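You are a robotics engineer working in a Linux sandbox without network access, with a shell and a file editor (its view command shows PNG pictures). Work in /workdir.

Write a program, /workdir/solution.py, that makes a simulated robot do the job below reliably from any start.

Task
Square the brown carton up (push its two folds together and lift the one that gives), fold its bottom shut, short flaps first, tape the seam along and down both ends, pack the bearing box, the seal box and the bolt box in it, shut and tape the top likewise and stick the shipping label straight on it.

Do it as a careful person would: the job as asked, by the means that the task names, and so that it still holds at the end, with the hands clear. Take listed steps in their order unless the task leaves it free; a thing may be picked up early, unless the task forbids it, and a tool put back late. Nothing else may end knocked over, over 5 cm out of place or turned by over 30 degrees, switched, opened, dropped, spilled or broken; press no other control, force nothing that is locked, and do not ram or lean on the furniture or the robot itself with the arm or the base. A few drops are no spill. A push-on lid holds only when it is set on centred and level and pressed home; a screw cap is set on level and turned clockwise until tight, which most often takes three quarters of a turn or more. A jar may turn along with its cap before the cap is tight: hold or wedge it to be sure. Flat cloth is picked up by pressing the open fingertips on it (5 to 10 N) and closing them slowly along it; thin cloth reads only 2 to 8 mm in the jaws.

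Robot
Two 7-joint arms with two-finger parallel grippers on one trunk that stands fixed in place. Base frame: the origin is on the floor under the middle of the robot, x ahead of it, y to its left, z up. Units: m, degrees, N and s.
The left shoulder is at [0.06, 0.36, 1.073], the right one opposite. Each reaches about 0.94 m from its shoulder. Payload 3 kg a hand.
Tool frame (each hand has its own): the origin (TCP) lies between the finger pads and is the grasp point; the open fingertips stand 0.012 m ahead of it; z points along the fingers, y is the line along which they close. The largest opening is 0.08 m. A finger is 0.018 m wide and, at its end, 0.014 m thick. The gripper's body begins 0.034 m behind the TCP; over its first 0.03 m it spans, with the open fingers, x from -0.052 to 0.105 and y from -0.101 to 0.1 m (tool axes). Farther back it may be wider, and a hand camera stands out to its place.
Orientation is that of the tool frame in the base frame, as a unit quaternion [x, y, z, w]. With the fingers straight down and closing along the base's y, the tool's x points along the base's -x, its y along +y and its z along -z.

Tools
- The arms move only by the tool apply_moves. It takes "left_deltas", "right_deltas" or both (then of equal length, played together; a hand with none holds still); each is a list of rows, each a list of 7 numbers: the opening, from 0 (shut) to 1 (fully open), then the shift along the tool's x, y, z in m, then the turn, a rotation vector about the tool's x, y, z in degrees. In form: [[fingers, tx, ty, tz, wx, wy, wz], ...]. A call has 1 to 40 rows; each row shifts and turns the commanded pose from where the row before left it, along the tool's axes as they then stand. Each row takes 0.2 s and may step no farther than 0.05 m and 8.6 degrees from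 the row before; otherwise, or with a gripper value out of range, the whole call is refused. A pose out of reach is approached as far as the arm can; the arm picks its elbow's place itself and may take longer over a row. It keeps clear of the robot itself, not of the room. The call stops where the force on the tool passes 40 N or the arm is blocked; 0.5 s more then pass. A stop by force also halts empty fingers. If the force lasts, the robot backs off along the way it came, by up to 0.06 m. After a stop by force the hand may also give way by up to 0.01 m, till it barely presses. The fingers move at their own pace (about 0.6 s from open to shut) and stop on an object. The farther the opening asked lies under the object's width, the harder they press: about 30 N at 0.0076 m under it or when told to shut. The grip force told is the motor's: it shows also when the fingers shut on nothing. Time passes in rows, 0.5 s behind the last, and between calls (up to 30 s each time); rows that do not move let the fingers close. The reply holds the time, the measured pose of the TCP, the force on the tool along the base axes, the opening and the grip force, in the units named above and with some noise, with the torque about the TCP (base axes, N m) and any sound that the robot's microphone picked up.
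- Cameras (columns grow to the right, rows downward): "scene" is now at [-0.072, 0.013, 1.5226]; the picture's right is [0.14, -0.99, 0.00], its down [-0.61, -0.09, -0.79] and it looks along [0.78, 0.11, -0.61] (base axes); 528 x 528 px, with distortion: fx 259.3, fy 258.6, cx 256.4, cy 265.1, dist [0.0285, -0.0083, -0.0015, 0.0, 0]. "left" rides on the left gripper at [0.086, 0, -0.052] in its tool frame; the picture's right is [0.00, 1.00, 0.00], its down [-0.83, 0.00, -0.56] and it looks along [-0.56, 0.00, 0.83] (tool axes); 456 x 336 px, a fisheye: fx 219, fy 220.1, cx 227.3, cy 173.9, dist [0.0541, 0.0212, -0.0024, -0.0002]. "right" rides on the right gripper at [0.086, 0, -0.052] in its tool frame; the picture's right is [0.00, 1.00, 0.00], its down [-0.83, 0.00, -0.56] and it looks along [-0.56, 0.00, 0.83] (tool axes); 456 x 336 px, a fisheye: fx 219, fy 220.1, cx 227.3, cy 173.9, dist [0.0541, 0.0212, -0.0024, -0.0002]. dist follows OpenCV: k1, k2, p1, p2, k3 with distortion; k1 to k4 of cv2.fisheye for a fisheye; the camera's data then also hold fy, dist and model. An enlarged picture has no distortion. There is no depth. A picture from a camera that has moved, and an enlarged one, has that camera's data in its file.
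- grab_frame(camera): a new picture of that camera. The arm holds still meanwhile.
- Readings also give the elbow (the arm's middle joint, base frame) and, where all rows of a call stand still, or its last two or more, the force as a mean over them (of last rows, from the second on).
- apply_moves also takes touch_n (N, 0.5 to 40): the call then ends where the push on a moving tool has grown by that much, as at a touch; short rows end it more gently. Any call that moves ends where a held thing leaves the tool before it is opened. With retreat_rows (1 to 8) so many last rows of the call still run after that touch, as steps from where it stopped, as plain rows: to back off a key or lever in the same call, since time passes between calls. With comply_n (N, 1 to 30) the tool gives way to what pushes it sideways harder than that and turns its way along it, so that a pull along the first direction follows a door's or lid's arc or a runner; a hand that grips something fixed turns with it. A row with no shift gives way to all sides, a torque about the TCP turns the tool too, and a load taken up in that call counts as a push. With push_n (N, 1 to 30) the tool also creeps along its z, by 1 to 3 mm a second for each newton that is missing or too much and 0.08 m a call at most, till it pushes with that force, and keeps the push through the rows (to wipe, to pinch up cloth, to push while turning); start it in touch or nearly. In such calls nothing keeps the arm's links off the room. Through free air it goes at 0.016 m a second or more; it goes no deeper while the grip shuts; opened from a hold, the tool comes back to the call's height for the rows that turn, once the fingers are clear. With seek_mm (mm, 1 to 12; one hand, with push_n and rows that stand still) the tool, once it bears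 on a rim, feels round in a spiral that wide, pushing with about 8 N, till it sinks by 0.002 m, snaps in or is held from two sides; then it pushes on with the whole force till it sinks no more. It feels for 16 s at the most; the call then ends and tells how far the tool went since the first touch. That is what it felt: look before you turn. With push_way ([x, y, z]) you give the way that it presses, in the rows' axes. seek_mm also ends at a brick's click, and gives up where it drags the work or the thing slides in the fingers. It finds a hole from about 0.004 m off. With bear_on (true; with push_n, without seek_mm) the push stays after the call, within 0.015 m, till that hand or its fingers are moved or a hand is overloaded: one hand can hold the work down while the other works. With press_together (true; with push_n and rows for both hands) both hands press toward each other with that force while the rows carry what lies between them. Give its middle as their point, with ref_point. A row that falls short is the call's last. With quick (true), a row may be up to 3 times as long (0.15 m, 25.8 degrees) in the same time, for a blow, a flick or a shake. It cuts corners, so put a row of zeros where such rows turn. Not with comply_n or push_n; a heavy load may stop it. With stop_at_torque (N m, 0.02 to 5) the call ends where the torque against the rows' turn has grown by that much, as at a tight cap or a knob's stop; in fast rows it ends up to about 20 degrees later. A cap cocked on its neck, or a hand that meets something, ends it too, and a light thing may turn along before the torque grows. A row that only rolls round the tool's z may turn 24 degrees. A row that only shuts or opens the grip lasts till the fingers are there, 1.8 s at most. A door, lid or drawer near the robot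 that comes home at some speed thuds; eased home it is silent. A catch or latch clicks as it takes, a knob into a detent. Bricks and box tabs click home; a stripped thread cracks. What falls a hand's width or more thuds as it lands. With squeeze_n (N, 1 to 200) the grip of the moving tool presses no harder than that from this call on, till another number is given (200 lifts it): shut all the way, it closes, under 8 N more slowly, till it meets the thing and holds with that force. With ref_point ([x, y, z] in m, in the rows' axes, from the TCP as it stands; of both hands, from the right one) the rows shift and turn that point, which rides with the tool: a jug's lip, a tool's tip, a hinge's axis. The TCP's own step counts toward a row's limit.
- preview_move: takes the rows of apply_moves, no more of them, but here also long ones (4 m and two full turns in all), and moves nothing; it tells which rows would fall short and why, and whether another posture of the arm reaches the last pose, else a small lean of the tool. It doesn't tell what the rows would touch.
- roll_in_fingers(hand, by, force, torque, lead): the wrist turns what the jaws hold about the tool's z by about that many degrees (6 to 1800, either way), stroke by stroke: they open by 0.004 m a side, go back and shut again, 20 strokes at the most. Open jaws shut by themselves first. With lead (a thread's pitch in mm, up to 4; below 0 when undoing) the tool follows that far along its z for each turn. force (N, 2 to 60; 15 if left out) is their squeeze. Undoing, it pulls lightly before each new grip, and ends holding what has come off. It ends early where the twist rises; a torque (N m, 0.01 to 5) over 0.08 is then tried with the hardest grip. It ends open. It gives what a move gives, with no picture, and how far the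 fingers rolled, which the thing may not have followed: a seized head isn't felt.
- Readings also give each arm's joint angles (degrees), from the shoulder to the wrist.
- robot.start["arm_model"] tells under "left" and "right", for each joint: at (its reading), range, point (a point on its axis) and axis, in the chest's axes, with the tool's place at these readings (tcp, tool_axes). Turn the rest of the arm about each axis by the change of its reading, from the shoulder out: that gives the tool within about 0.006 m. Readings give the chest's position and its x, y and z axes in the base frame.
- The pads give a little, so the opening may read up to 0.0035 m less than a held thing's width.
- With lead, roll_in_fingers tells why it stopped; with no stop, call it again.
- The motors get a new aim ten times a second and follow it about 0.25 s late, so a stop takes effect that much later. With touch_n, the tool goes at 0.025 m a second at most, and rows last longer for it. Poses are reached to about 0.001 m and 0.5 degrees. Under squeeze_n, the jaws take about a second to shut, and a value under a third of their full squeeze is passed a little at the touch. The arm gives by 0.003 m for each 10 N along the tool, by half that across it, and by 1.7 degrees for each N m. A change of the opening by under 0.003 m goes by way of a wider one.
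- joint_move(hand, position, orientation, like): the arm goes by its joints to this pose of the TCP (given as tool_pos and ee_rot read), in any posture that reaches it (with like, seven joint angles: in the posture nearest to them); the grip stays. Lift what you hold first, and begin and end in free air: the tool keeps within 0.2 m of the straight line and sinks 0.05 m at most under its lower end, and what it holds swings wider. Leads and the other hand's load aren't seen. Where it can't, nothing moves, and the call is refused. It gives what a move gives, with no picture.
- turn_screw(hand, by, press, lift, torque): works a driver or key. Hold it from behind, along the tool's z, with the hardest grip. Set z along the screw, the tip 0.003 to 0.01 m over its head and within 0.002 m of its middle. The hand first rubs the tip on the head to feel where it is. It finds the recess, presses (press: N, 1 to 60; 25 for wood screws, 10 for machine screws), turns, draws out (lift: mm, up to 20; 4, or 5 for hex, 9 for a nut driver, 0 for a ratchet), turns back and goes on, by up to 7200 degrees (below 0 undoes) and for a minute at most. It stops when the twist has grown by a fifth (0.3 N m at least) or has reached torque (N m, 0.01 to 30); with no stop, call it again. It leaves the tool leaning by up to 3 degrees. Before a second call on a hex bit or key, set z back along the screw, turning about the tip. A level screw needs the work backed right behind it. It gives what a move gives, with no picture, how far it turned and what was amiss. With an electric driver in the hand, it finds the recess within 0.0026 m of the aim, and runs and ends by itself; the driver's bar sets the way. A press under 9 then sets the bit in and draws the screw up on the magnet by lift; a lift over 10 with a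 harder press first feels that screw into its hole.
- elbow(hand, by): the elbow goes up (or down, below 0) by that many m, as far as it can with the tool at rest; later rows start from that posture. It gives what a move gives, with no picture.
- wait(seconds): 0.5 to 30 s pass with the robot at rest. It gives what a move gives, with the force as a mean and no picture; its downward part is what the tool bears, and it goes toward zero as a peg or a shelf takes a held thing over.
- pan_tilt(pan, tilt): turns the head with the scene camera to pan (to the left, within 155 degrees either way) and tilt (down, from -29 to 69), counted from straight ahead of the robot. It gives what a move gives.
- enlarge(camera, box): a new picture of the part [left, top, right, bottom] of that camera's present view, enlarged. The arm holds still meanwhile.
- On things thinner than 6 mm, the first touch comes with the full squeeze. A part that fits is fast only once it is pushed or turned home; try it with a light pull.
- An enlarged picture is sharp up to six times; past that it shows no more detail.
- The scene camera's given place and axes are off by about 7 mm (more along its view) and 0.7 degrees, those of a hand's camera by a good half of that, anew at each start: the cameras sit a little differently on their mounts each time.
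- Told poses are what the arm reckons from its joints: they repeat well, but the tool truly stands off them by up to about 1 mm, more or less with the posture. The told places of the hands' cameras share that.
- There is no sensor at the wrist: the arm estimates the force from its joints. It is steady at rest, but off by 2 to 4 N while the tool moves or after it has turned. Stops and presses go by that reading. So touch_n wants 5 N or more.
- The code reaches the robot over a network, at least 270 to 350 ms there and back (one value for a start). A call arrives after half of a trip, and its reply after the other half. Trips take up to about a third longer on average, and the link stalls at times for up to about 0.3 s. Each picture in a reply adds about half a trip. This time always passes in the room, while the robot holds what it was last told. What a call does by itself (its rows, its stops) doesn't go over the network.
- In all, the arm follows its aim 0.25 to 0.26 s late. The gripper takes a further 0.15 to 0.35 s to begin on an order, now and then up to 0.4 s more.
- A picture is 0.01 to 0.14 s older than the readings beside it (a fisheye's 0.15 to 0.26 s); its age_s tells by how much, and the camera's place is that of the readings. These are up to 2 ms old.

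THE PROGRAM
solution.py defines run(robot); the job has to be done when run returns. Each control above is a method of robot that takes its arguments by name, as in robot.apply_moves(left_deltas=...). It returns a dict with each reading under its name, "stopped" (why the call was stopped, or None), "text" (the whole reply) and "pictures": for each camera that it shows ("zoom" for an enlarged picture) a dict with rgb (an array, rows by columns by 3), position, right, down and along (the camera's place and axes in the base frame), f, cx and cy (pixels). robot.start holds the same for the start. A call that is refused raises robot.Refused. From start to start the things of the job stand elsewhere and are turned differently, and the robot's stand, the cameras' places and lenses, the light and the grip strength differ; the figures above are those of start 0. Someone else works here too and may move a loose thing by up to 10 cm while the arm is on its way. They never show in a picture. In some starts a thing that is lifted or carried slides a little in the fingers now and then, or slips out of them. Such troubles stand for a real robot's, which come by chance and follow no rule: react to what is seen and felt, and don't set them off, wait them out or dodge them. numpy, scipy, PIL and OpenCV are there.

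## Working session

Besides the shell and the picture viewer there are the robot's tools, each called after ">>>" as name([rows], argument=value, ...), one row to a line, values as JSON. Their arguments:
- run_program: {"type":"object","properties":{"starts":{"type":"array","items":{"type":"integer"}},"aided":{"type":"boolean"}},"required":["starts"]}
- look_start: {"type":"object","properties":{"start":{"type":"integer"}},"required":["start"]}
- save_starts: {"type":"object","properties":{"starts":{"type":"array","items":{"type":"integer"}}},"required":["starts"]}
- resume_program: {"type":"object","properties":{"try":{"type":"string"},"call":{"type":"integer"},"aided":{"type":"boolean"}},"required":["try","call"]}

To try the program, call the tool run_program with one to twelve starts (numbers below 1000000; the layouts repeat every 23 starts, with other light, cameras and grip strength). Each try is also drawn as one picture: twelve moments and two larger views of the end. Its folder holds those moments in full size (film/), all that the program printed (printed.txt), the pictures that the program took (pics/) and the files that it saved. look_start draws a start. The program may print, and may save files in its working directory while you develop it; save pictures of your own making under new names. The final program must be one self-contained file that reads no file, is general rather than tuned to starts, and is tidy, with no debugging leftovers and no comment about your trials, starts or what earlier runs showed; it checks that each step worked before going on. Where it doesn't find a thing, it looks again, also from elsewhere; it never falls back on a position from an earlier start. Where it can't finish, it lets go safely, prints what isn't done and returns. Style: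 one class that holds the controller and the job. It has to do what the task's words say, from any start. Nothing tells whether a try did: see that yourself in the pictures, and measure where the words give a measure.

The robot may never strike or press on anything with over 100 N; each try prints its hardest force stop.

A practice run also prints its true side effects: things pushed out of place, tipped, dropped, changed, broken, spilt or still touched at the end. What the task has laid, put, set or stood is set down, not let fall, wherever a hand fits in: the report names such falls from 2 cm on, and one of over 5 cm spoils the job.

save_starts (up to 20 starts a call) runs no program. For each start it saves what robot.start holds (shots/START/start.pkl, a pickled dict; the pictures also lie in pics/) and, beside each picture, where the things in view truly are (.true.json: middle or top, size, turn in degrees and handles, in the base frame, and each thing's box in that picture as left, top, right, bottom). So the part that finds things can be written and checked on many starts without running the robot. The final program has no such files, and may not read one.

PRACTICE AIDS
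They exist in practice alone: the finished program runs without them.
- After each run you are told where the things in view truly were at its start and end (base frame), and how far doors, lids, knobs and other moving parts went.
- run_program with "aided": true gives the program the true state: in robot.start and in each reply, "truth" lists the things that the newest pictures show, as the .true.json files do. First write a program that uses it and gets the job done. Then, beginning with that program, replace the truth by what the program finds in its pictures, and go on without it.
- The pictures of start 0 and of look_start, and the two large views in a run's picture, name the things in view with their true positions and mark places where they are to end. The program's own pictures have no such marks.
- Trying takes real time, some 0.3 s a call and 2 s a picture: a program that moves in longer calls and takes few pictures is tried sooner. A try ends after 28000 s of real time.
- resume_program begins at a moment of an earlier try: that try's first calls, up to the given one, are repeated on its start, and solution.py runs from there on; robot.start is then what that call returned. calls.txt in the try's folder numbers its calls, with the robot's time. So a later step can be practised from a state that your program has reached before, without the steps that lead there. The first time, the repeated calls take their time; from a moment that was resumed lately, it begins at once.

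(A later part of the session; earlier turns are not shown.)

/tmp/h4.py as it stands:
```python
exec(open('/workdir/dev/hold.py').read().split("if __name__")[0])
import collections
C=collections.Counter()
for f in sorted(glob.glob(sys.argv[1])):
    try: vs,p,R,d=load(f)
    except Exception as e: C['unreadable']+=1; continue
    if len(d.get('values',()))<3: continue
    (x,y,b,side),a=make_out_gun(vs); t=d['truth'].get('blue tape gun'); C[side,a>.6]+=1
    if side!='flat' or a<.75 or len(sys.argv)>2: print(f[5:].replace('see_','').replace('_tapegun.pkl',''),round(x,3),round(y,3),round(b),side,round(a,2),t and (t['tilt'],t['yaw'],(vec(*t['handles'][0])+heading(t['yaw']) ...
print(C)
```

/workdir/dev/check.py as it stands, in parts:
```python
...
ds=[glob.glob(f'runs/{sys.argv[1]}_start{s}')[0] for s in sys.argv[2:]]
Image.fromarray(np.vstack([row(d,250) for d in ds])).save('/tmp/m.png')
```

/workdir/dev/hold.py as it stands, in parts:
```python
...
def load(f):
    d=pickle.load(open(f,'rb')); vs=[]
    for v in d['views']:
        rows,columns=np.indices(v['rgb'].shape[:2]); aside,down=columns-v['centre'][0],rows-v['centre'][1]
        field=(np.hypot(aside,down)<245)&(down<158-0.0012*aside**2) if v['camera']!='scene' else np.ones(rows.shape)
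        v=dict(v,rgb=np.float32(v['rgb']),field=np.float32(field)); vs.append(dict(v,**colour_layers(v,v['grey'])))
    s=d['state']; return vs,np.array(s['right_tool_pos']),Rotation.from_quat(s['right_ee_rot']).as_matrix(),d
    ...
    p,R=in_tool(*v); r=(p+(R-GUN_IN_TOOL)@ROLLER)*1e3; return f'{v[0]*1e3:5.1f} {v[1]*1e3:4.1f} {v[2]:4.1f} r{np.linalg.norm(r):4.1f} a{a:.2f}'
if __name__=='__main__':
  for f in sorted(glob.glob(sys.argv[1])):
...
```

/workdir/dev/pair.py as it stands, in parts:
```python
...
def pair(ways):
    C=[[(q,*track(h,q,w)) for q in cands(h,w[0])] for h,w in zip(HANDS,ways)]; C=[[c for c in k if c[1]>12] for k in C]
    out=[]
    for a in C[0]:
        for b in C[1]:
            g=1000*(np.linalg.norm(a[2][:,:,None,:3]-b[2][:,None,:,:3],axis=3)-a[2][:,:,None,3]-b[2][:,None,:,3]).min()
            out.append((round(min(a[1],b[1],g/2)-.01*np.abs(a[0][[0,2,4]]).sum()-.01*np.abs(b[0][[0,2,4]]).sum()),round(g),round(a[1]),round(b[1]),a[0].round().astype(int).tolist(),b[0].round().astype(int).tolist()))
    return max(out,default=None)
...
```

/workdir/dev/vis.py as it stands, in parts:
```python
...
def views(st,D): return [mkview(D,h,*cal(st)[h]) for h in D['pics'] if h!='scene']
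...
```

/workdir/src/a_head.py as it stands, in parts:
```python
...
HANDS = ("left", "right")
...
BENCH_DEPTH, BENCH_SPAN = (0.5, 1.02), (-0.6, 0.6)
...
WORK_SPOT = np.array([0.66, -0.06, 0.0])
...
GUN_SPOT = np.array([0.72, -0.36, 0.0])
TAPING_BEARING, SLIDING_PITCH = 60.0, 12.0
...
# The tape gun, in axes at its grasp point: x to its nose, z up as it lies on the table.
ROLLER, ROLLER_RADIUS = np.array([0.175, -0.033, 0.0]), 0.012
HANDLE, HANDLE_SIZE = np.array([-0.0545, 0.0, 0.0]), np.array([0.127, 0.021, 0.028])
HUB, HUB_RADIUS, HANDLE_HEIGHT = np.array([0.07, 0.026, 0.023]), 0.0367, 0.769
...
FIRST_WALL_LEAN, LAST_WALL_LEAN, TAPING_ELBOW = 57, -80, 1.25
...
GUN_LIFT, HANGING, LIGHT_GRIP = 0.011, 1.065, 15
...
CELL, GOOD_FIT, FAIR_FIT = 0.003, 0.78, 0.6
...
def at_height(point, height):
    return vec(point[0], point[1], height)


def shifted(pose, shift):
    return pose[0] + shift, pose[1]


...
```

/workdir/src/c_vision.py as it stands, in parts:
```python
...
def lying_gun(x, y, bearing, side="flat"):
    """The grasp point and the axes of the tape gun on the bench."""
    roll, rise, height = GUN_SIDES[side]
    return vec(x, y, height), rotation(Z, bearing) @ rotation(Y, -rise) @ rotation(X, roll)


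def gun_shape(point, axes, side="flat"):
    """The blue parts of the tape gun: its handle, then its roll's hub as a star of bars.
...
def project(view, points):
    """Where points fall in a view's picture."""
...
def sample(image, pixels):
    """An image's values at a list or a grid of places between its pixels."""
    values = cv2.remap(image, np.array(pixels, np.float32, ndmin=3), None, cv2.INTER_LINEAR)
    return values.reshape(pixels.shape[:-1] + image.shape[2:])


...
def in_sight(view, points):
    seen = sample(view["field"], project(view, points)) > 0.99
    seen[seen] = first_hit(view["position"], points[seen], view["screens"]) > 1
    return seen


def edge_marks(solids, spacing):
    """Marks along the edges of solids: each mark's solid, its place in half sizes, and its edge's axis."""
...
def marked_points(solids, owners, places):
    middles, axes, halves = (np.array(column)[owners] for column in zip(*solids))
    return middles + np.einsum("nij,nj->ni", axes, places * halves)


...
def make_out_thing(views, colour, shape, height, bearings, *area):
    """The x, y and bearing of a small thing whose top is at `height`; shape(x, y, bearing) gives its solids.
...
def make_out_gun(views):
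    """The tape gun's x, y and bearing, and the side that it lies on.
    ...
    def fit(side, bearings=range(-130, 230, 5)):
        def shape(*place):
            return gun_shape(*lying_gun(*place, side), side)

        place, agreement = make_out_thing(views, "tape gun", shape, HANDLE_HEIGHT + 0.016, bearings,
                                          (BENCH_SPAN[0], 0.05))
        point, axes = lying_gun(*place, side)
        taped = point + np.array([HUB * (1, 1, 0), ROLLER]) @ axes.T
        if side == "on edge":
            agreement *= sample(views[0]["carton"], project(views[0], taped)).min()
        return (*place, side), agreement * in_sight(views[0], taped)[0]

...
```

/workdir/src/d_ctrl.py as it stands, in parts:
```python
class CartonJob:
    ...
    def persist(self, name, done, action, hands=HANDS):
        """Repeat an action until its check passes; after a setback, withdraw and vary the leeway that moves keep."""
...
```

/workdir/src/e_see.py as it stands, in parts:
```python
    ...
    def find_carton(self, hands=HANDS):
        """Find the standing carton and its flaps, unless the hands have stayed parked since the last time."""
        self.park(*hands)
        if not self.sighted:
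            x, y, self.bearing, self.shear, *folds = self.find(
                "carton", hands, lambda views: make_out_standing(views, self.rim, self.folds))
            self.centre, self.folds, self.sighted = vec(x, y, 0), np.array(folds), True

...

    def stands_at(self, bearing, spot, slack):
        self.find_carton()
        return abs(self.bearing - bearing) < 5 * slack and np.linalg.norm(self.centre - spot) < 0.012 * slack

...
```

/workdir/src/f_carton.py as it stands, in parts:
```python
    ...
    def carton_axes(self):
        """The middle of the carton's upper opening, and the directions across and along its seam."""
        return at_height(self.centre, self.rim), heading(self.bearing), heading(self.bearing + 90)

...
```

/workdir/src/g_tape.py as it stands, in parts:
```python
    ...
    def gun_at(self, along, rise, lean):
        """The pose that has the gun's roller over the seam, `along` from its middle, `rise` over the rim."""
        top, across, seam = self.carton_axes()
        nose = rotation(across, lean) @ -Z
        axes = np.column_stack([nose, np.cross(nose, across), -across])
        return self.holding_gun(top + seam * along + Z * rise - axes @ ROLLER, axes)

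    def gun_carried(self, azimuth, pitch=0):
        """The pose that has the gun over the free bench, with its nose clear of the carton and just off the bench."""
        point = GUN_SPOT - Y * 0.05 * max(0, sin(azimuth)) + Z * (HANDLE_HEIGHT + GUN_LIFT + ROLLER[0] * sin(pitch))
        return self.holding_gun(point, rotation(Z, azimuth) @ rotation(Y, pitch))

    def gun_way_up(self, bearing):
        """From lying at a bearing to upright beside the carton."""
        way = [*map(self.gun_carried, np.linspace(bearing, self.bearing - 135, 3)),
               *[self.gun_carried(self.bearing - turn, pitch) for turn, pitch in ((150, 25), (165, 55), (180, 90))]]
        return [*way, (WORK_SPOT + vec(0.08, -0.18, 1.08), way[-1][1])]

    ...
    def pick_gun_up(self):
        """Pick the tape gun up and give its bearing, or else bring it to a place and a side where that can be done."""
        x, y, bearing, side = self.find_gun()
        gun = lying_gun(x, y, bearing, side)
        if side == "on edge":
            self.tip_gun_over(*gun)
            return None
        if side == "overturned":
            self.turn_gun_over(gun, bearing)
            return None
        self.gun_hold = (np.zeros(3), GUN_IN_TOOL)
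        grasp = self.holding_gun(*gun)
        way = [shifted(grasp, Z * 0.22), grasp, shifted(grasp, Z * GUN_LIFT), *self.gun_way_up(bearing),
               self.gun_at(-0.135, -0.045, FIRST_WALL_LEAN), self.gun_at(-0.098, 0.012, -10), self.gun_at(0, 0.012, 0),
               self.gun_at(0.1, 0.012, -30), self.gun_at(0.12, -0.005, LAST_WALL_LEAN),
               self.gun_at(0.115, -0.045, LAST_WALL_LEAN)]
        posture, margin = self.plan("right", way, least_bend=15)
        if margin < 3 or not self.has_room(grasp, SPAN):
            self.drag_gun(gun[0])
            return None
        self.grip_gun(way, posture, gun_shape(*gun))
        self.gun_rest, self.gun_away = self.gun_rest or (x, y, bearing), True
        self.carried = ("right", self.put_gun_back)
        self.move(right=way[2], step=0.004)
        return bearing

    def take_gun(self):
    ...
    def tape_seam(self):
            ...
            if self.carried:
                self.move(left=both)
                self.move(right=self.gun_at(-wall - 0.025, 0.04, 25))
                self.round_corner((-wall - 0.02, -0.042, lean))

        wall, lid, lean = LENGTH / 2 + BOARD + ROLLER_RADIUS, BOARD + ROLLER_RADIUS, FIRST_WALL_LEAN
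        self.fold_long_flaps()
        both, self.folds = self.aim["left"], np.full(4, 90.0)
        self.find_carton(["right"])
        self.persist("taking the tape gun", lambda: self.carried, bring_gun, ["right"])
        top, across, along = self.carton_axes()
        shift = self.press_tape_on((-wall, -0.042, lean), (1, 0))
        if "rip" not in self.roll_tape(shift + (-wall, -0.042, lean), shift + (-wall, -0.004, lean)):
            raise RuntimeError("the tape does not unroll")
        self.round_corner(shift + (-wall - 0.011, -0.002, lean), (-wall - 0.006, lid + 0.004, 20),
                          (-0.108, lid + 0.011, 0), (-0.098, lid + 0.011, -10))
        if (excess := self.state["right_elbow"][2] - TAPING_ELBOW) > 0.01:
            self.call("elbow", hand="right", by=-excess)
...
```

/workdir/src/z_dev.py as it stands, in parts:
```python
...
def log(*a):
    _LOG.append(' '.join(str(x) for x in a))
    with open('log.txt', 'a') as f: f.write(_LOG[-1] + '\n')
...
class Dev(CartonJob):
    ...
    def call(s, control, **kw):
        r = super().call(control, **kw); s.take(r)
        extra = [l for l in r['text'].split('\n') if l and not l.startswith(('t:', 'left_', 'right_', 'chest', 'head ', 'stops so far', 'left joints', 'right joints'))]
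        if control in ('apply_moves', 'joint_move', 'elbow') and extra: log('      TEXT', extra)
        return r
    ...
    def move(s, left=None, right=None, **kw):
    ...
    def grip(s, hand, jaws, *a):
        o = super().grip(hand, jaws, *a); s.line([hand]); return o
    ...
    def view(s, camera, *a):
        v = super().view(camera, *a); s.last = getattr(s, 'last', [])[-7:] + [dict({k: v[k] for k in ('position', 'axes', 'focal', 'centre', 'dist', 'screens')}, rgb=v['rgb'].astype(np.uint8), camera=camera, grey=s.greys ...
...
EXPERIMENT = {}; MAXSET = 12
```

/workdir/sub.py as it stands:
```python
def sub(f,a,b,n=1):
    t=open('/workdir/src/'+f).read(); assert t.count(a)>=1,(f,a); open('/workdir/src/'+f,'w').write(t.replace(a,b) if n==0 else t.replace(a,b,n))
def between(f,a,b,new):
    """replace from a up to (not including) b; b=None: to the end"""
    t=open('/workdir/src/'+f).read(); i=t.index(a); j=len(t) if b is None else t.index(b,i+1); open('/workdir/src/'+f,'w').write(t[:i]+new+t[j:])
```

```bash
cd /workdir && grep -E "DROPPED|SEE.*tape gun|SETBACK|stroke_gun|FAILED|TAPED|TEXT" runs/077_start70/log.txt | cut -c1-130 | sed -n '18,52p'
```

```text
DROPPED [0.682, -0.34, 0.848] 152.0 91
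SETBACK RuntimeError('dropped') {'left': [20, 31, 14, 116, -30, 14, 27], 'right': [-50, 44, 38, 110, 88, 69, 31]}
      TEXT ['stopped in row 14 (right hand): the force on the tool passed its limit at 40 N (the readings are from after the stop)
    SEE 73 tape gun [ 782 -395  153    2] a0.86 err [ 1. -4.  1.] cpu 2.7
  stroke_gun:1437      jm right [  3  -8  -5 134   1  29  -3]
  stroke_gun:1438      t1090 | r [ 623 -381  902] e[-0.   0.4  1. ] F[-1  0  1] o0 
  stroke_gun:1439      t1096 | r [ 668 -292  911] e[0.  0.3 0. ] F[-1  0  1] o0 
    SEE 74 tape gun [ 852 -303  128    0] a0.98 err [-1. -2.  0.] cpu 0.4
      TEXT ['heard: thud']
DROPPED [0.885, -0.469, 0.789] 155.0 90
SETBACK RuntimeError('dropped') {'left': [20, 31, 14, 116, -29, 15, 27], 'right': [-63, 37, 54, 113, 86, 64, 40]}
    SEE! 78 tape gun [ 940 -516  140    0] a0.33 err [40. 44. 53.] cpu 2.7
    SEE! 79 tape gun [ 936 -531  126    0] a0.44 err [36. 29. 39.] cpu 3.0
    SEE! 80 tape gun [ 903 -544  -82    1] a0.48 err [   3.   17. -169.] cpu 2.4
    SEE! 81 tape gun [ 856 -597  180    1] a0.21 err [-44. -37.  93.] cpu 3.0
    SEE! 82 tape gun [ 903 -564   81    0] a0.39 err [ 3. -3. -6.] cpu 3.4
SETBACK RuntimeError('the tape gun is not to be seen') {'left': [20, 31, 14, 116, -29, 15, 27], 'right': [4, 25, -5, 84, 2, 83, -1
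    SEE! 83 tape gun [ 939 -510  142    0] a0.32 err [39. 50. 55.] cpu 2.6
    SEE! 84 tape gun [ 938 -527  130    0] a0.46 err [38. 33. 43.] cpu 2.7
    SEE! 85 tape gun [ 903 -543  -82    1] a0.48 err [   3.   17. -169.] cpu 2.6
    SEE! 86 tape gun [ 855 -600  181    1] a0.20 err [-46. -40.  94.] cpu 3.0
    SEE! 87 tape gun [ 900 -565   80    0] a0.40 err [-0. -5. -7.] cpu 3.4
SETBACK RuntimeError('the tape gun is not to be seen') {'left': [20, 31, 14, 116, -29, 15, 27], 'right': [5, 25, -6, 84, 2, 83, -2
    SEE! 88 tape gun [ 891 -462  117    1] a0.36 err [-9. 98. 30.] cpu 3.4
    SEE! 89 tape gun [ 938 -528  130    0] a0.43 err [38. 32. 43.] cpu 3.3
    SEE! 90 tape gun [ 904 -544  -82    1] a0.48 err [   4.   16. -169.] cpu 2.5
    SEE! 91 tape gun [ 855 -598  180    1] a0.21 err [-45. -37.  93.] cpu 3.1
    SEE! 92 tape gun [ 901 -564   80    0] a0.43 err [ 0. -4. -7.] cpu 3.2
SETBACK RuntimeError('the tape gun is not to be seen') {'left': [20, 31, 14, 116, -29, 15, 27], 'right': [4, 25, -4, 84, 2, 83, -1
    SEE! 93 tape gun [ 939 -510  143    0] a0.32 err [39. 50. 56.] cpu 3.4
    SEE! 94 tape gun [ 939 -527  130    0] a0.42 err [39. 33. 43.] cpu 3.5
    SEE! 95 tape gun [ 903 -544  -82    1] a0.49 err [   3.   16. -169.] cpu 3.0
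    SEE! 96 tape gun [ 855 -598  180    1] a0.20 err [-46. -38.  93.] cpu 3.2
    SEE! 97 tape gun [ 903 -564   81    0] a0.42 err [ 3. -4. -6.] cpu 3.2
SETBACK RuntimeError('the tape gun is not to be seen') {'left': [20, 31, 14, 116, -29, 15, 27], 'right': [4, 25, -5, 84, 2, 83, -1
```

View /workdir/runs/077_start70/film.png

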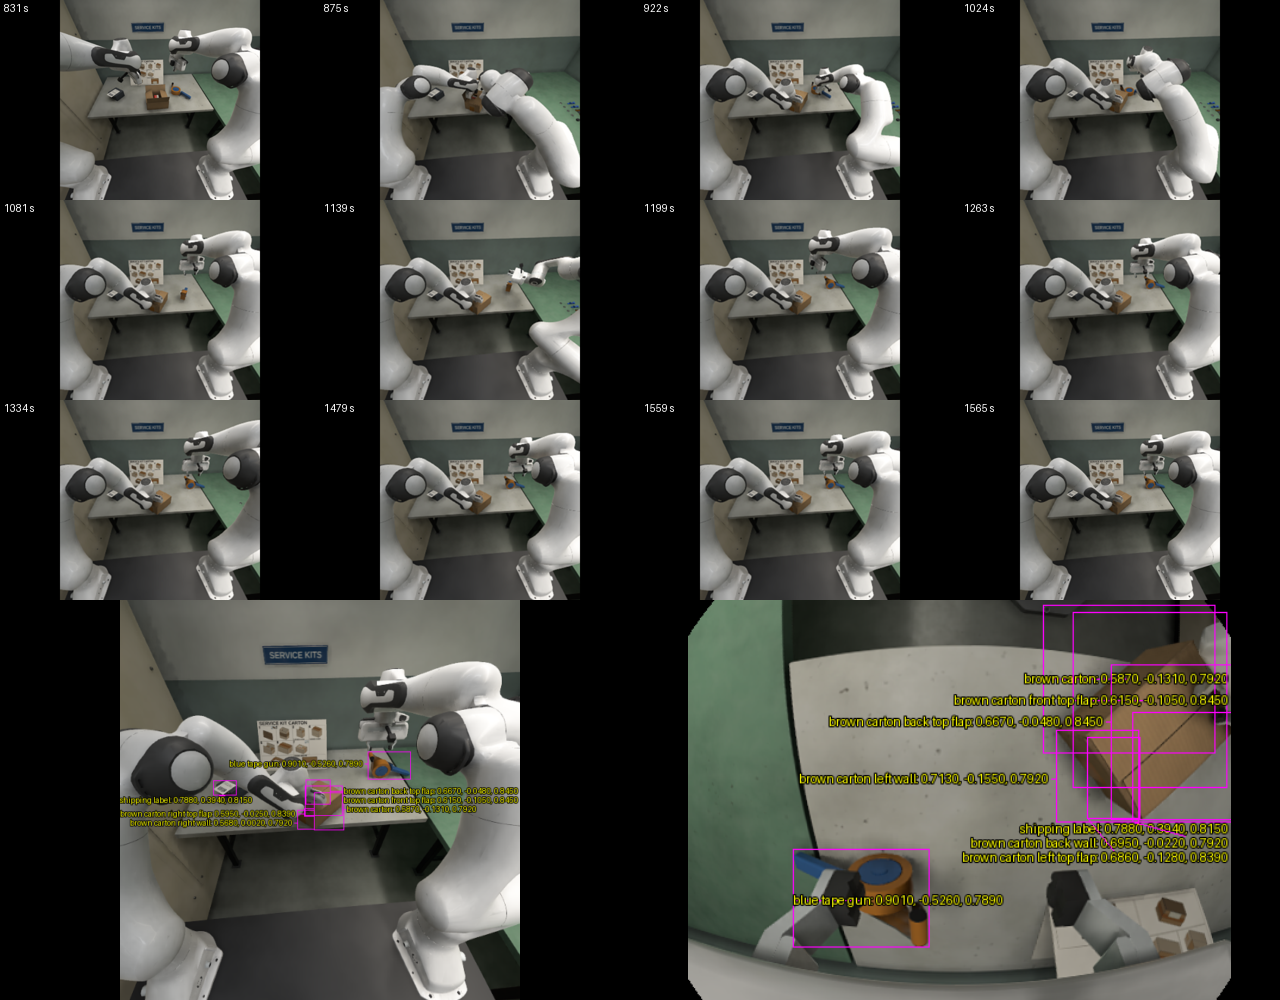

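```bash
cd /workdir && sed -n '/def turn_to/,/def turn_upright/p' src/f_carton.py | head -120; python3 - <<'P'
import pickle,glob
last=None
for f in sorted(glob.glob('/workdir/runs/077_start70/see_*.pkl'))[:24]:
    t=pickle.load(open(f,'rb'))['truth']['brown carton']; c=(t['centre'],t['yaw'])
    if c!=last: print(f.split('see_')[1],c)
    last=c
P
```

```text
    def turn_to(self, bearing, spot=WORK_SPOT, slack=1):
        """Slide the standing carton round and onto a spot."""
        self.persist("sliding the carton round", lambda: self.stands_at(bearing, spot, slack),
                     lambda: (self.slide_by_flap if self.folds[0] < 75 else self.slide_between_hands)(bearing, spot))

    def slide_by_flap(self, bearing, spot):
        def holding(share, lift):
            angle = self.bearing + (bearing - self.bearing) * share
            edge, normal = flap_axes(-heading(angle), self.folds[0])
            hinge = self.centre + (spot - self.centre) * share - heading(angle) * WIDTH / 2 + Z * (self.rim + lift)
            return hinge + edge * (FLAP - 0.015) + normal * BOARD / 2, leaning(heading(angle - 90), 0, edge)

        grasp = holding(0, 0)
        self.begin("slide", right=grasp)
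        self.move(right=[shifted(grasp, -grasp[1][:, 2] * 0.05), grasp], step=0.025, jaws=0.6)
        self.grip("right", 0.0)
        self.move(right=[holding(share, 0.001) for share in np.linspace(0, 1, 16)], step=0.01)
        self.grip("right", 0.5)

    def slide_between_hands(self, bearing, spot):
        def holding(share, gap):
            height = self.rim - HEIGHT / 2 + min(0.008, 0.032 * share, 0.032 * (1 - share))
            across = heading(self.bearing + (bearing - self.bearing) * share)
            return clamp(at_height(self.centre + (spot - self.centre) * share, height), across,
                         WIDTH / 2 + BOARD + gap, SLIDING_PITCH)

        self.begin("turn", *holding(0, 0.03), height=0.1)
        self.move_both(holding(0, 0.02), jaws=0.8)
        self.move_both(*[holding(share, -0.005) for share in np.linspace(0, 1, 9)], holding(1, 0.018), step=0.008)

    # ------------------------------------------------------------------------ flaps

    def fold_short_flaps(self):
        """Fold both short flaps in at once, so that the pushes cancel, and a little too far."""
        def pushing(fold, gap=0.0):
            radius = np.interp(fold, [60, 110], [0.05, 0.036])
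            poses = []
            for side in (along, -along):
                up, outward = flap_axes(side, -40)
                poses.append(on_flap_face(top + side * LENGTH / 2 - Z * SHORT_FLAP_DROP, side, fold, radius,
                                          leaning(outward * sin(25) - across * cos(25), 0, up), gap))
            return poses

        self.turn_to(0.0)
        top, across, along = self.carton_axes()
        start = min(*self.folds[SHORT], 0)
        ready = pushing(start, 0.025)
        self.begin("short", *ready)
        self.move_both([shifted(pose, Z * 0.06 + side * 0.03) for pose, side in zip(ready, (along, -along))],
                       ready, jaws=0.0)
        self.move_both(*[pushing(fold) for fold in np.arange(120, start, -5)[::-1]])
        self.call("wait", seconds=CREASE_TIME)
        self.move_both(*[pushing(fold) for fold in range(110, 29, -10)], pushing(30, 0.02))
        self.folds[SHORT] = 63

    def fold_long_flaps(self):
        """Fold the long flaps over the short ones, and end with the left hand holding both down.

        One hand always pins the carton, or the other would push it over the table.
        """
        def pushing(hand, fold, gap=0.0):
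            side, offset = (across, 0.0) if hand == "left" else (-across, -0.045)
            hinge, lean = top + side * WIDTH / 2 + along * offset, np.interp(fold, [-25, 0, 20, 45], [47, 30, 30, 38])
            if fold < 48:
                return on_flap_edge(hinge, side, fold, lean, 0.003 - gap)
            radius = np.interp(fold, [48, 85], [0.066, 0.045])
            return on_flap_face(hinge, side, fold, radius, leaning(side, lean), gap)

        self.turn_to(TAPING_BEARING)
        top, across, along = self.carton_axes()
        near, far = self.folds[LONG]
        hold = (top + across * 0.047 + Z * 0.011, leaning(across))
        folds = np.linspace(near, 92, 28)
        pushes = [pushing("right", fold, np.interp(fold, [80, 92], [0, -0.005])) for fold in folds]
        self.begin("long", hold, pushing("right", near, 0.013))
        self.folds[LONG] = 52
        self.jaws.update(left=1.0, right=0.6)
        if far < 20:
            self.move(shifted(hold, Z * 0.05), pushing("right", near, 0.013))
            self.move(left=hold, step=0.01)
            self.move([shifted(hold, -Z * np.interp(fold, [0, 30], [0, 0.006])) for fold in folds], pushes, step=0.005)
            self.move(left=shifted(hold, Z * 0.1))
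        else:
            self.move(right=pushing("right", near, 0.013))
            self.move(right=pushes, step=0.005)
        self.move(left=[pushing("left", far, 0.03), pushing("left", far, 0.011)])
        self.move(left=[pushing("left", fold) for fold in np.linspace(far, 92, 28)], step=0.005)
        self.move(left=[pushing("left", fold, 0.02) for fold in (80, 65, 50, 35)], step=0.02)
        both = self.holding_seam()
        self.move(left=[shifted(both, Z * 0.13 + across * 0.06 + along * 0.03),
                        shifted(both, Z * 0.07 + across * 0.02)], jaws=0.45)
        self.move(left=[shifted(both, Z * 0.03 + across * 0.005), both], step=0.006)
        self.move(right=shifted(self.aim["right"], Z * 0.06 - across * 0.05 - along * 0.02), step=0.02)

    def holding_seam(self):
        """The left hand's pose with one finger on each long flap, where the tape comes last."""
        top, _, along = self.carton_axes()
        return fingertips(top + along * 0.08 + Z * (BOARD - 0.006), leaning(along, 20), HALF_FINGER)

    def spread_flaps(self, flaps):
        """Bend a pair of flaps outward, to make room for a hand."""
        def inside(fold, lift=0.0):
            return [fingertips(top + side * reach + flap_axes(side, fold)[0] * 0.055 + Z * lift,
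                               leaning(side, 15), HALF_FINGER) for side in (outward, -outward)]

        bearing, spot, reach = (0, WORK_SPOT, LENGTH / 2) if flaps == SHORT else (90, PACKING_SPOT, WIDTH / 2)
        self.turn_to(bearing, spot)
        top, outward = self.carton_axes()[0], heading(self.bearing + 90 - bearing)
        self.begin("spread", *inside(14))
        self.move_both(inside(14), jaws=0.8)
        self.move_both(*[inside(fold) for fold in np.linspace(14, -80, 16)], step=0.01)
        self.move_both(inside(-50), inside(-20, 0.02), step=0.015)
        self.folds[flaps] = -38

    def raise_long_flaps(self):
        """Push both long flaps back from outside until they stand upright again."""
        def outside(reach):
            return [fingertips(top + side * reach + Z * 0.048, leaning(side, 15), -HALF_FINGER)
                    for side in (across, -across)]

057_carton.pkl ([0.584, -0.065, 0.792], 92.0)
059_carton.pkl ([0.624, -0.128, 0.793], 150.0)
061_carton.pkl ([0.624, -0.129, 0.792], 150.0)
076_shift.pkl ([0.586, -0.131, 0.792], 133.0)
```

```bash
cd /workdir && cat > /tmp/e.py <<'E'
from sub import *
sub('c_vision.py', "np.array([HUB * (1, 1, 0), ROLLER])", "np.array([ROLL_EDGE, ROLLER])")
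sub('c_vision.py', "(BENCH_SPAN[0], 0.05))", "(BENCH_SPAN[0] - 0.1, 0.05))")
sub('a_head.py', "ROLLER, ROLLER_RADIUS = np.array([0.175, -0.033, 0.0]), 0.012", "ROLLER, ROLLER_RADIUS, ROLL_EDGE = np.array([0.175, -0.033, 0.0]), 0.012, np.array([0.07, -0.02, 0.0])")
sub('e_see.py', '''    def stands_at(self, bearing, spot, slack):
        self.find_carton()
''', '''    def stands_at(self, bearing, spot, slack, hands=HANDS):
        self.find_carton(hands)
''')
between('g_tape.py', '''        self.find_carton(["right"])
        self.persist("taking''', '''        top, across, along = self.carton_axes()
        shift''', '''        in_place = partial(self.stands_at, TAPING_BEARING, WORK_SPOT, 2, ["right"])
        self.persist("taking the tape gun", lambda: self.carried or not in_place(), bring_gun, ["right"])
        if not self.carried:
            raise RuntimeError("the carton has moved")
''')
sub('g_tape.py', '''        way = [shifted(grasp, Z * 0.22), grasp, shifted(grasp, Z * GUN_LIFT), *self.gun_way_up(bearing),
               self.gun_at(-0.135, -0.045, FIRST_WALL_LEAN),''', '''        aside = Y * min(0, self.gun_carried(bearing)[0][1] - y) * (y > GUN_SPOT[1] + 0.03)
        way = [shifted(grasp, Z * 0.22), grasp, shifted(grasp, Z * GUN_LIFT), shifted(grasp, Z * GUN_LIFT + aside),
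               *self.gun_way_up(bearing),
               self.gun_at(-0.14, -0.045, FIRST_WALL_LEAN),''')
sub('g_tape.py', '''        self.move(right=way[2], step=0.004)
        return bearing''', '''        self.move(right=way[2], step=0.004)
        self.move(right=way[3], step=0.025)
        return bearing''')
E
PYTHONPATH=. python3 /tmp/e.py; python3 /tmp/h4.py 'runs/076_start70/see_0[67][06-9]_tapegun.pkl' | head -5 | cut -c1-60;  python3 /tmp/h4.py 'runs/077*/see_0[67]*_tapegun.pkl' | cut -c1-100; python3 /tmp/h4.py 'runs/077*/see_08[012]*_tapegun.pkl' | cut -c1-100
```

```text
076_start70/066 0.801 -0.402 152 on edge 0.87 (90, 151.0, ar
076_start70/067 0.804 -0.403 151 on edge 0.8 (90, 151.0, arr
076_start70/068 0.8 -0.402 152 on edge 0.67 (90, 151.0, arra
076_start70/069 0.804 -0.405 153 on edge 0.76 (90, 151.0, ar
076_start70/070 0.8 -0.4 151 on edge 0.89 (90, 151.0, array(
077_start70/066 0.833 -0.289 140 on edge 0.91 (90, 141.0, array([ 834.5, -289.8]))
077_start70/067 0.912 -0.208 113 overturned 0.83 (0, 109.0, array([ 918.8, -227.1]))
077_start70/068 0.868 -0.243 93 overturned 0.8 (0, 91.0, array([ 868., -262.]))
077_start70/073 0.782 -0.395 153 on edge 0.86 (90, 152.0, array([ 784.6, -393.7]))
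077_start70/078 0.876 -0.54 -106 flat 0.23 (90, 87.0, array([ 899.9, -564.1]))
077_start70/079 0.936 -0.531 126 flat 0.44 (90, 87.0, array([ 899.9, -564.1]))
Counter({('flat', np.True_): 3, ('on edge', np.True_): 2, ('overturned', np.True_): 2, ('flat', np.F
077_start70/080 0.903 -0.544 -82 overturned 0.47 (90, 87.0, array([ 899.9, -564.1]))
077_start70/081 0.895 -0.53 -124 flat 0.38 (90, 87.0, array([ 899.9, -564.1]))
077_start70/082 0.902 -0.563 80 flat 0.44 (90, 87.0, array([ 899.9, -564.1]))
Counter({('flat', np.False_): 2, ('overturned', np.False_): 1})
```

```bash
cd /workdir && cat > /tmp/h5.py <<'P'
exec(open('/workdir/dev/hold.py').read().split("if __name__")[0])
ims=[]
for k,g in ((67,(.9185,-.2265,109,'flat')),(68,(.868,-.262,91,'flat')),*[(k,(.9,-.564,87,'on edge')) for k in (78,79,80,82)]):
    (v,),p,R,d=load(f'runs/077_start70/see_0{k}_tapegun.pkl'); s=g[3]; g=lying_gun(*g); S=gun_shape(*g,s); c=np.clip(project(v,g[0]).astype(int),70,265 if 0 else (385,265)); K=3
    im=cv2.resize(np.uint8(np.clip(v['rgb']*1.3,0,255))[c[1]-70:c[1]+70,c[0]-70:c[0]+70],None,fx=K,fy=K,interpolation=cv2.INTER_CUBIC).copy()
    m=edge_marks(S[:1],.004); P=np.vstack([marked_points(S[:1],m[0],m[1]),[g[0]+g[1]@q for q in (HUB,ROLL_EDGE,ROLLER,HUB*(1,1,0))]])
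    for q,ok in zip(project(v,P),in_sight(v,P)): cv2.circle(im,tuple(((q-c+70+.5)*K).astype(int).tolist()),2,(255,0,0) if ok else (255,255,0),-1)
    ims.append(im)
cv2.imwrite('/tmp/m.png',np.vstack([np.hstack(ims[:3]),np.hstack(ims[3:])])[...,::-1])
P
python3 /tmp/h5.py
```

```text
(no output)
```

View /tmp/m.png

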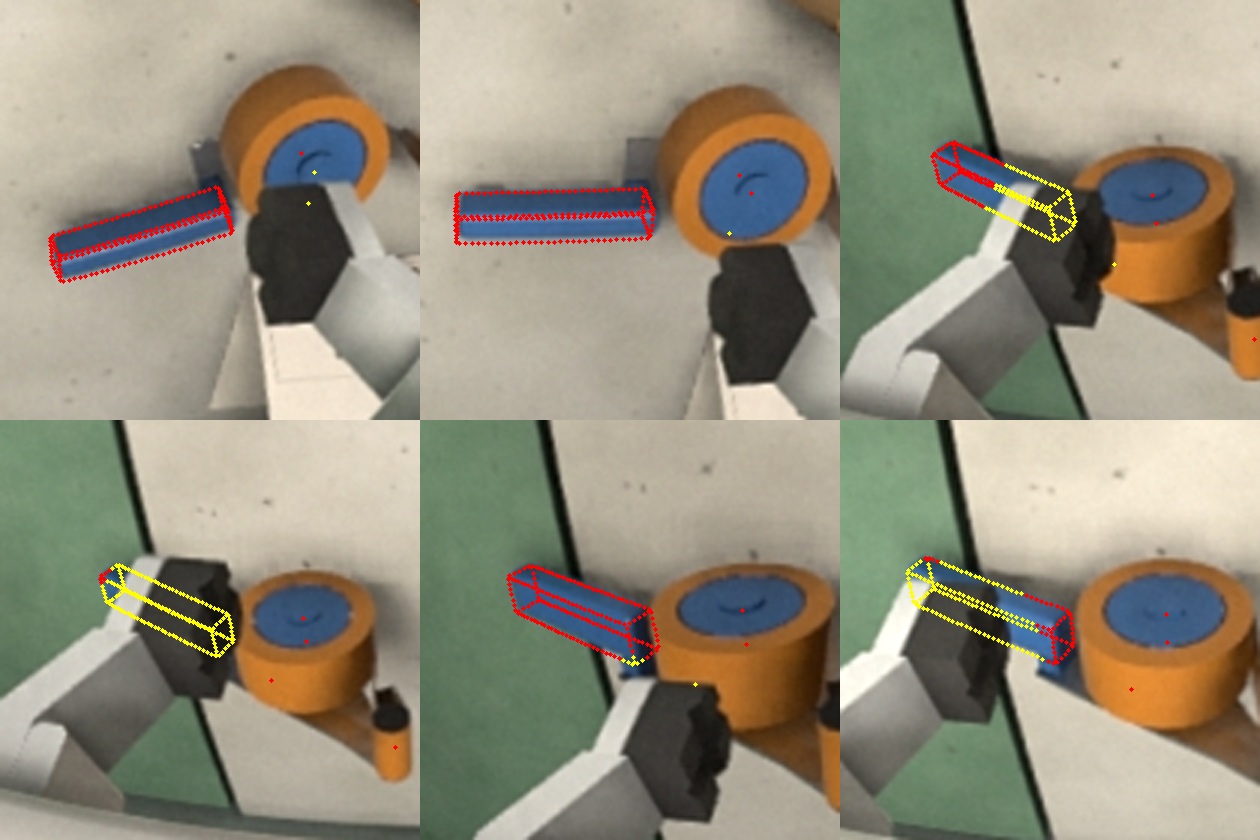

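```bash
cd /workdir && cat > /tmp/e.py <<'E'
from sub import *
between('c_vision.py', 'def make_out_gun(', 'def make_out_label', '''def make_out_gun(views):
    """The tape gun's x, y and bearing, and the side that it lies on.

    A fit counts only where the hub is in sight or, on edge, where the tape's colour shows on the roll and the roller.
    """
    def fit(side, bearings=range(-130, 230, 5)):
        def shape(*place):
            return gun_shape(*lying_gun(*place, side), side)

        place, agreement = make_out_thing(views, "tape gun", shape, HANDLE_HEIGHT + 0.016, bearings,
                                          (BENCH_SPAN[0] - 0.1, 0.05))
        if side == "on edge":
            point, axes = lying_gun(*place, side)
            trust = sample(views[0]["carton"], project(views[0], point + [ROLL_EDGE, ROLLER] @ axes.T)).min()
        else:
            trust = in_sight(views[0], shape(*place)[1][0][None]).item()
        return (*place, side), agreement * trust

    fits = [fit("flat"), fit("overturned")]
    if max(agreement for _, agreement in fits) < GOOD_FIT:
        fits += [fit("on edge", [bearing]) for bearing in range(-130, 230, 12)]
    return max(fits, key=lambda pair: pair[1])


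''')
E
PYTHONPATH=. python3 /tmp/e.py; python3 /tmp/h4.py 'runs/077*/see_0[67][0-4678]_tapegun.pkl' | cut -c1-100; python3 /tmp/h4.py 'runs/06[45]*/see_0[07][0-5]_tapegun.pkl' | cut -c1-100
cat > exp/x11.py <<'E'
def drop_test(job):
    tg = job.take_gun; n = [0]
    def drop(pose):
        job.move(right=pose); job.grip('right', 0.6); job.carried = None; job.call('wait', seconds=2)
        job.view('scene', at_height(GUN_SPOT, 0.8)); g = job.truth.get('blue tape gun'); log('DROPPED', g['centre'], g['yaw'], g['tilt'])
        raise RuntimeError('dropped')
    def take():
        tg()
        if job.carried and n[0] < len(DROPS):
            n[0] += 1; drop(DROPS[n[0] - 1](job))
    job.take_gun = take
    job.persist('taping', job.is_taped, job.tape_seam); del job.take_gun
    log('TAPED', job.truth.get('blue tape gun'), job.gun_rest)
DROPS = [lambda j: j.gun_at(-0.146, 0.04, 25), lambda j: j.gun_carried(j.bearing - 180, 90)]
EXPERIMENT[13] = EXPERIMENT[3] = drop_test
E
./build.py --from 068_start70 13 --to 13 --exp exp/x11.py --quiet
```

```text
077_start70/066 0.833 -0.289 140 on edge 0.91 (90, 141.0, array([ 834.5, -289.8]))
077_start70/067 0.835 -0.227 182 on edge 0.24 (0, 109.0, array([ 918.8, -227.1]))
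077_start70/073 0.782 -0.395 153 on edge 0.86 (90, 152.0, array([ 784.6, -393.7]))
077_start70/078 0.909 -0.55 -90 overturned 0.4 (90, 87.0, array([ 899.9, -564.1]))
Counter({('flat', np.True_): 3, ('on edge', np.True_): 2, ('on edge', np.False_): 1, ('overturned', 
064_start5/070 0.97 -0.185 -75 overturned 0.61 (176, -74.0, array([ 962.4, -178.8]))
064_start5/071 0.96 -0.178 -70 overturned 0.6 (176, -74.0, array([ 962.4, -178.8]))
064_start5/072 0.964 -0.181 -73 overturned 0.78 (176, -74.0, array([ 962.4, -178.8]))
064_start5/073 0.9 -0.198 50 flat 0.3 (176, -74.0, array([ 962.4, -178.8]))
064_start5/074 0.969 -0.184 -75 overturned 0.67 (176, -74.0, array([ 962.4, -178.8]))
064_start5/075 0.966 -0.181 -72 overturned 0.55 (176, -74.0, array([ 962.4, -178.8]))
065_start1/002 0.662 -0.36 0 overturned 0.85 (176, 0.0, array([ 658., -359.]))
065_start2/002 0.665 -0.36 0 overturned 0.78 (176, 0.0, array([ 661., -359.]))
065_start3/002 0.664 -0.358 0 overturned 0.88 (176, 0.0, array([ 658., -359.]))
Counter({('flat', np.True_): 10, ('overturned', np.True_): 6, ('overturned', np.False_): 2, ('flat',
resume 068_start70 call ['380', '832.9', 's', 'apply_moves']
```

>>> resume_program(try="068_start70", call=380, aided=true)

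```text
start 70: the program ran to its end; ended at 1459 s after 270 calls; force stops 0; side effects: pk carton back top is still touched; pk carton front top is still touched; picture: runs/078_start70/film.png
truly, at the start (base frame, m): brown carton middle [0.667, 0.077, 0.742], turned -89.0 degrees; bearing box middle [0.609, 0.339, 0.752], turned -65.0 degrees; brown carton inside top [0.622, 0.076, 0.818], turned -89.0 degrees; seal box middle [0.66, 0.25, 0.75], turned -120.0 degrees; bolt box middle [0.894, 0.223, 0.757], turned -91.0 degrees; shipping label middle [0.788, 0.394, 0.815], turned -128.0 degrees; brown carton back bottom flap middle [0.581, -0.075, 0.751], turned to 0.0 degrees (shut 90.0, open 0.0); brown carton back wall middle [0.67, -0.073, 0.751], turned to 178.0 degrees (shut 90.0, open 0.0); brown carton front bottom flap middle [0.578, 0.075, 0.742], turned to 0.0 degrees (shut 90.0, open 0.0); brown carton left bottom flap middle [0.582, 0.105, 0.748], turned to 0.0 degrees (shut 90.0, open 0.0); brown carton left wall middle [0.666, 0.107, 0.748], turned to 2.0 degrees (shut 90.0, open 0.0); brown carton back top flap middle [0.758, -0.072, 0.751], turned to 0.0 degrees (shut 90.0, open 0.0); label feeder middle [0.808, 0.378, 0.777], turned -128.0 degrees; brown carton front top flap middle [0.756, 0.078, 0.742], turned to 0.0 degrees (shut 90.0, open 0.0); brown carton left top flap middle [0.751, 0.108, 0.748], turned to 0.0 degrees (shut 90.0, open 0.0)
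truly, at the end (base frame, m): brown carton middle [0.621, -0.129, 0.792], turned 149.0 degrees; bolt box middle [0.663, -0.054, 0.804], turned 59.0 degrees; shipping label middle [0.788, 0.394, 0.815], turned -128.0 degrees; brown carton right top flap middle [0.6, -0.025, 0.839], turned to 89.7 degrees (shut 90.0, open 0.0); brown carton right wall middle [0.567, -0.006, 0.792], turned to 87.5 degrees (shut 90.0, open 0.0); brown carton back top flap middle [0.676, -0.027, 0.843], turned to 90.0 degrees (shut 90.0, open 0.0); brown carton front top flap middle [0.641, -0.096, 0.843], turned to 90.0 degrees (shut 90.0, open 0.0); brown carton back wall middle [0.695, 0.006, 0.792], turned to 92.5 degrees (shut 90.0, open 0.0); brown carton left top flap middle [0.716, -0.098, 0.839], turned to 89.7 degrees (shut 90.0, open 0.0); brown carton left bottom flap middle [0.716, -0.098, 0.745], turned to 89.7 degrees (shut 90.0, open 0.0); brown carton left wall middle [0.75, -0.117, 0.792], turned to 87.5 degrees (shut 90.0, open 0.0); blue tape gun middle [1.02, -0.249, 0.789], turned 153.0 degrees
truly, parts that move: brown carton back bottom flap turns from 90 (shut) to 0 (open) degrees: 0 at the start, 0 to 90 on the way, 90 at the end; brown carton back wall turns from 90 (shut) to 0 (open) degrees: 178 at the start, 92.5 to 178 on the way, 92.5 at the end; brown carton front bottom flap turns from 90 (shut) to 0 (open) degrees: 0 at the start, 0 to 90 on the way, 90 at the end; brown carton left bottom flap turns from 90 (shut) to 0 (open) degrees: 0 at the start, 0 to 89.7 on the way, 89.7 at the end; brown carton left wall turns from 90 (shut) to 0 (open) degrees: 2 at the start, 2 to 87.5 on the way, 87.5 at the end; brown carton back top flap turns from 90 (shut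) to 0 (open) degrees: 0 at the start, -16.7 to 90.2 on the way, 90 at the end; brown carton front top flap turns from 90 (shut) to 0 (open) degrees: 0 at the start, -15 to 90.4 on the way, 90 at the end; brown carton left top flap turns from 90 (shut) to 0 (open) degrees: 0 at the start, 0 to 93.6 on the way, 89.7 at the end
Setback in taking the tape gun: dropped
Setback in taking the tape gun: the tape gun is not to be seen
Setback in taking the tape gun: the tape gun is not to be seen
Setback in taking the tape gun: the tape gun is not to be seen
Setback in taking the tape gun: the tape gun is not to be seen
Setback in taking the tape gun: the tape gun is not to be seen
Setback in taking the tape gun: the tape gun is not to be seen
Setback in taking the tape gun: the tape gun is not to be seen
Setback in taping: taking the tape gun has not worked
Setback in taking the tape gun: the tape gun is not to be seen
Setback in taking the tape gun: the tape gun is not to be seen
Setback in taking the tape gun: the tape gun is not to be seen
Setback in taking the tape gun: the tape gun is not to be seen
```

```bash
cd /workdir && grep -E "DROPPED|SEE|SETBACK|FAILED|TAPED|TAPE!|heard: thud|SHIFT" runs/078_start70/log.txt | cut -c1-110 | head -60
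```

```text
    SEE 57 carton [660 -60   2  88 -14 -16  71  76] a0.90 err [-0. -1.  0. -2.  1.  0.  7. 12.] cpu 1.3
    SEE 59 carton [659 -61  59  87 -14 -17  75  83] a0.89 err [-0. -1. -1. -3.  1. -0. 11. 19.] cpu 1.3
    SEE 61 carton [659 -62  59  86  90  93  90  90] a0.98 err [-0. -1. -0. -4.  0.  3.  0.  1.] cpu 0.7
    SEE 62 tape gun [ 785 -360   36    0] a0.95 err [-1. -1.  0.] cpu 0.5
    SHIFT 64 0 ref 0 [58  1  6]
DROPPED [0.846, -0.175, 0.865] 151.0 90
SETBACK RuntimeError('dropped') {'left': [20, 31, 14, 116, -29, 15, 27], 'right': [-26, 56, 44, 78, 93, 46, 65
    SEE 66 carton [658 -62  59  87  90  93  90  91] a0.99 err [ 0. -1. -0. -3.  0.  3.  0.  1.] cpu 0.7
    SEE! 67 tape gun [ 917 -200  -53    0] a0.14 err [-133.   65. -206.] cpu 3.5
    SEE! 68 tape gun [ 982 -165 -113    0] a0.12 err [ -68.  100. -266.] cpu 3.1
    SEE! 69 tape gun [ 987 -166 -116    0] a0.32 err [ -64.   98. -269.] cpu 3.3
    SEE! 70 tape gun [ 939 -239  169    1] a0.37 err [-112.   26.   16.] cpu 3.5
    SEE! 71 tape gun [602  38 180   0] a0.00 err [-449.  303.   27.] cpu 3.0
SETBACK RuntimeError('the tape gun is not to be seen') {'left': [20, 31, 14, 116, -29, 15, 27], 'right': [5, 2
    SEE 72 carton [659 -62  59  86  90  93  90  90] a0.96 err [ 1. -1. -0. -4.  0.  3.  0.  1.] cpu 0.7
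    SEE! 73 tape gun [ 913 -197  -54    0] a0.13 err [-137.   67. -207.] cpu 3.3
    SEE! 74 tape gun [ 986 -166 -114    0] a0.10 err [ -64.   99. -267.] cpu 3.7
    SEE! 75 tape gun [ 990 -167 -115    0] a0.34 err [ -61.   98. -268.] cpu 2.6
    SEE! 76 tape gun [ 941 -240  170    1] a0.36 err [-109.   25.   17.] cpu 3.1
    SEE! 77 tape gun [602  38 180   0] a0.00 err [-449.  303.   27.] cpu 2.6
SETBACK RuntimeError('the tape gun is not to be seen') {'left': [20, 31, 14, 116, -29, 14, 27], 'right': [4, 2
    SEE 78 carton [659 -62  59  86  90  93  90  91] a0.99 err [ 1. -1. -0. -4.  0.  3.  0.  1.] cpu 0.6
    SEE! 79 tape gun [ 916 -200  -53    0] a0.12 err [-134.   65. -206.] cpu 3.3
    SEE! 80 tape gun [ 982 -165 -112    0] a0.15 err [ -68.  100. -265.] cpu 3.2
    SEE! 81 tape gun [ 987 -166 -116    0] a0.41 err [ -64.   99. -269.] cpu 3.1
    SEE! 82 tape gun [ 938 -239  170    1] a0.39 err [-112.   25.   17.] cpu 3.0
    SEE! 83 tape gun [602  38 180   0] a0.00 err [-449.  303.   27.] cpu 3.2
SETBACK RuntimeError('the tape gun is not to be seen') {'left': [20, 31, 14, 116, -29, 14, 27], 'right': [4, 2
    SEE 84 carton [658 -62  59  86  90  93  90  90] a0.97 err [ 1. -1. -0. -4.  0.  3.  0.  0.] cpu 0.6
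    SEE! 85 tape gun [ 920 -199  -53    0] a0.14 err [-130.   66. -206.] cpu 2.9
    SEE! 86 tape gun [ 981 -170 -114    0] a0.08 err [ -70.   95. -267.] cpu 3.3
    SEE! 87 tape gun [ 988 -168 -116    0] a0.33 err [ -63.   97. -269.] cpu 2.5
    SEE! 88 tape gun [ 939 -239  170    1] a0.37 err [-111.   25.   17.] cpu 2.5
    SEE! 89 tape gun [602  38 180   0] a0.00 err [-449.  303.   27.] cpu 2.3
SETBACK RuntimeError('the tape gun is not to be seen') {'left': [20, 31, 14, 116, -29, 14, 27], 'right': [5, 2
    SEE 90 carton [658 -62  59  87  90  93  90  91] a0.99 err [ 1. -1. -0. -3.  0.  3.  0.  1.] cpu 0.5
    SEE! 91 tape gun [ 919 -200  -53    0] a0.11 err [-131.   65. -206.] cpu 3.6
    SEE! 92 tape gun [ 986 -174 -114    0] a0.10 err [ -64.   91. -267.] cpu 2.9
    SEE! 93 tape gun [ 989 -167 -116    0] a0.27 err [ -62.   98. -269.] cpu 2.6
    SEE! 94 tape gun [ 939 -240  170    1] a0.37 err [-112.   25.   17.] cpu 3.1
    SEE! 95 tape gun [602  38 180   0] a0.00 err [-449.  303.   27.] cpu 3.1
SETBACK RuntimeError('the tape gun is not to be seen') {'left': [20, 31, 14, 116, -29, 14, 27], 'right': [4, 2
    SEE 96 carton [659 -62  59  86  90  93  90  91] a0.98 err [ 1. -1. -0. -4.  0.  3.  0.  1.] cpu 0.6
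    SEE! 97 tape gun [ 914 -199  -54    0] a0.12 err [-136.   66. -207.] cpu 2.8
    SEE! 98 tape gun [ 984 -165 -111    0] a0.12 err [ -67.  100. -264.] cpu 3.1
    SEE! 99 tape gun [ 986 -167 -116    0] a0.35 err [ -64.   97. -269.] cpu 2.8
    SEE! 100 tape gun [ 943 -241  170    1] a0.36 err [-108.   24.   17.] cpu 2.7
    SEE! 101 tape gun [602  38 180   0] a0.00 err [-449.  303.   27.] cpu 2.8
SETBACK RuntimeError('the tape gun is not to be seen') {'left': [19, 31, 15, 116, -30, 15, 28], 'right': [5, 2
    SEE 102 carton [659 -62  59  86  90 101  90  92] a0.96 err [ 1. -1. -0. -4.  0. 11.  0.  2.] cpu 0.7
    SEE! 103 tape gun [ 954 -198  -91    0] a0.18 err [ -97.   67. -244.] cpu 2.9
    SEE! 104 tape gun [ 984 -165 -112    0] a0.09 err [ -66.   99. -265.] cpu 2.8
    SEE! 105 tape gun [ 986 -167 -116    0] a0.32 err [ -65.   98. -269.] cpu 3.1
    SEE! 106 tape gun [ 939 -239  170    1] a0.39 err [-112.   25.   17.] cpu 2.6
    SEE! 107 tape gun [602  38 180   0] a0.00 err [-449.  303.   27.] cpu 2.7
SETBACK RuntimeError('the tape gun is not to be seen') {'left': [19, 32, 15, 116, -30, 15, 28], 'right': [5, 2
    SEE 108 carton [659 -62  59  87  90 103  90  93] a0.98 err [ 1. -1. -0. -3.  0. 13.  0.  3.] cpu 0.7
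SETBACK RuntimeError('taking the tape gun has not worked') {'left': [19, 32, 15, 116, -30, 15, 28], 'right': [
    SEE 109 carton [658 -61  59  87  54 101  94  96] a0.88 err [-0. -0. -0. -3.  1. 48.  5.  8.] cpu 1.4
    SEE 111 carton [658 -62  59  86  90  93  90  91] a0.97 err [-0. -1. -0. -4.  0.  3.  0.  1.] cpu 0.7
```

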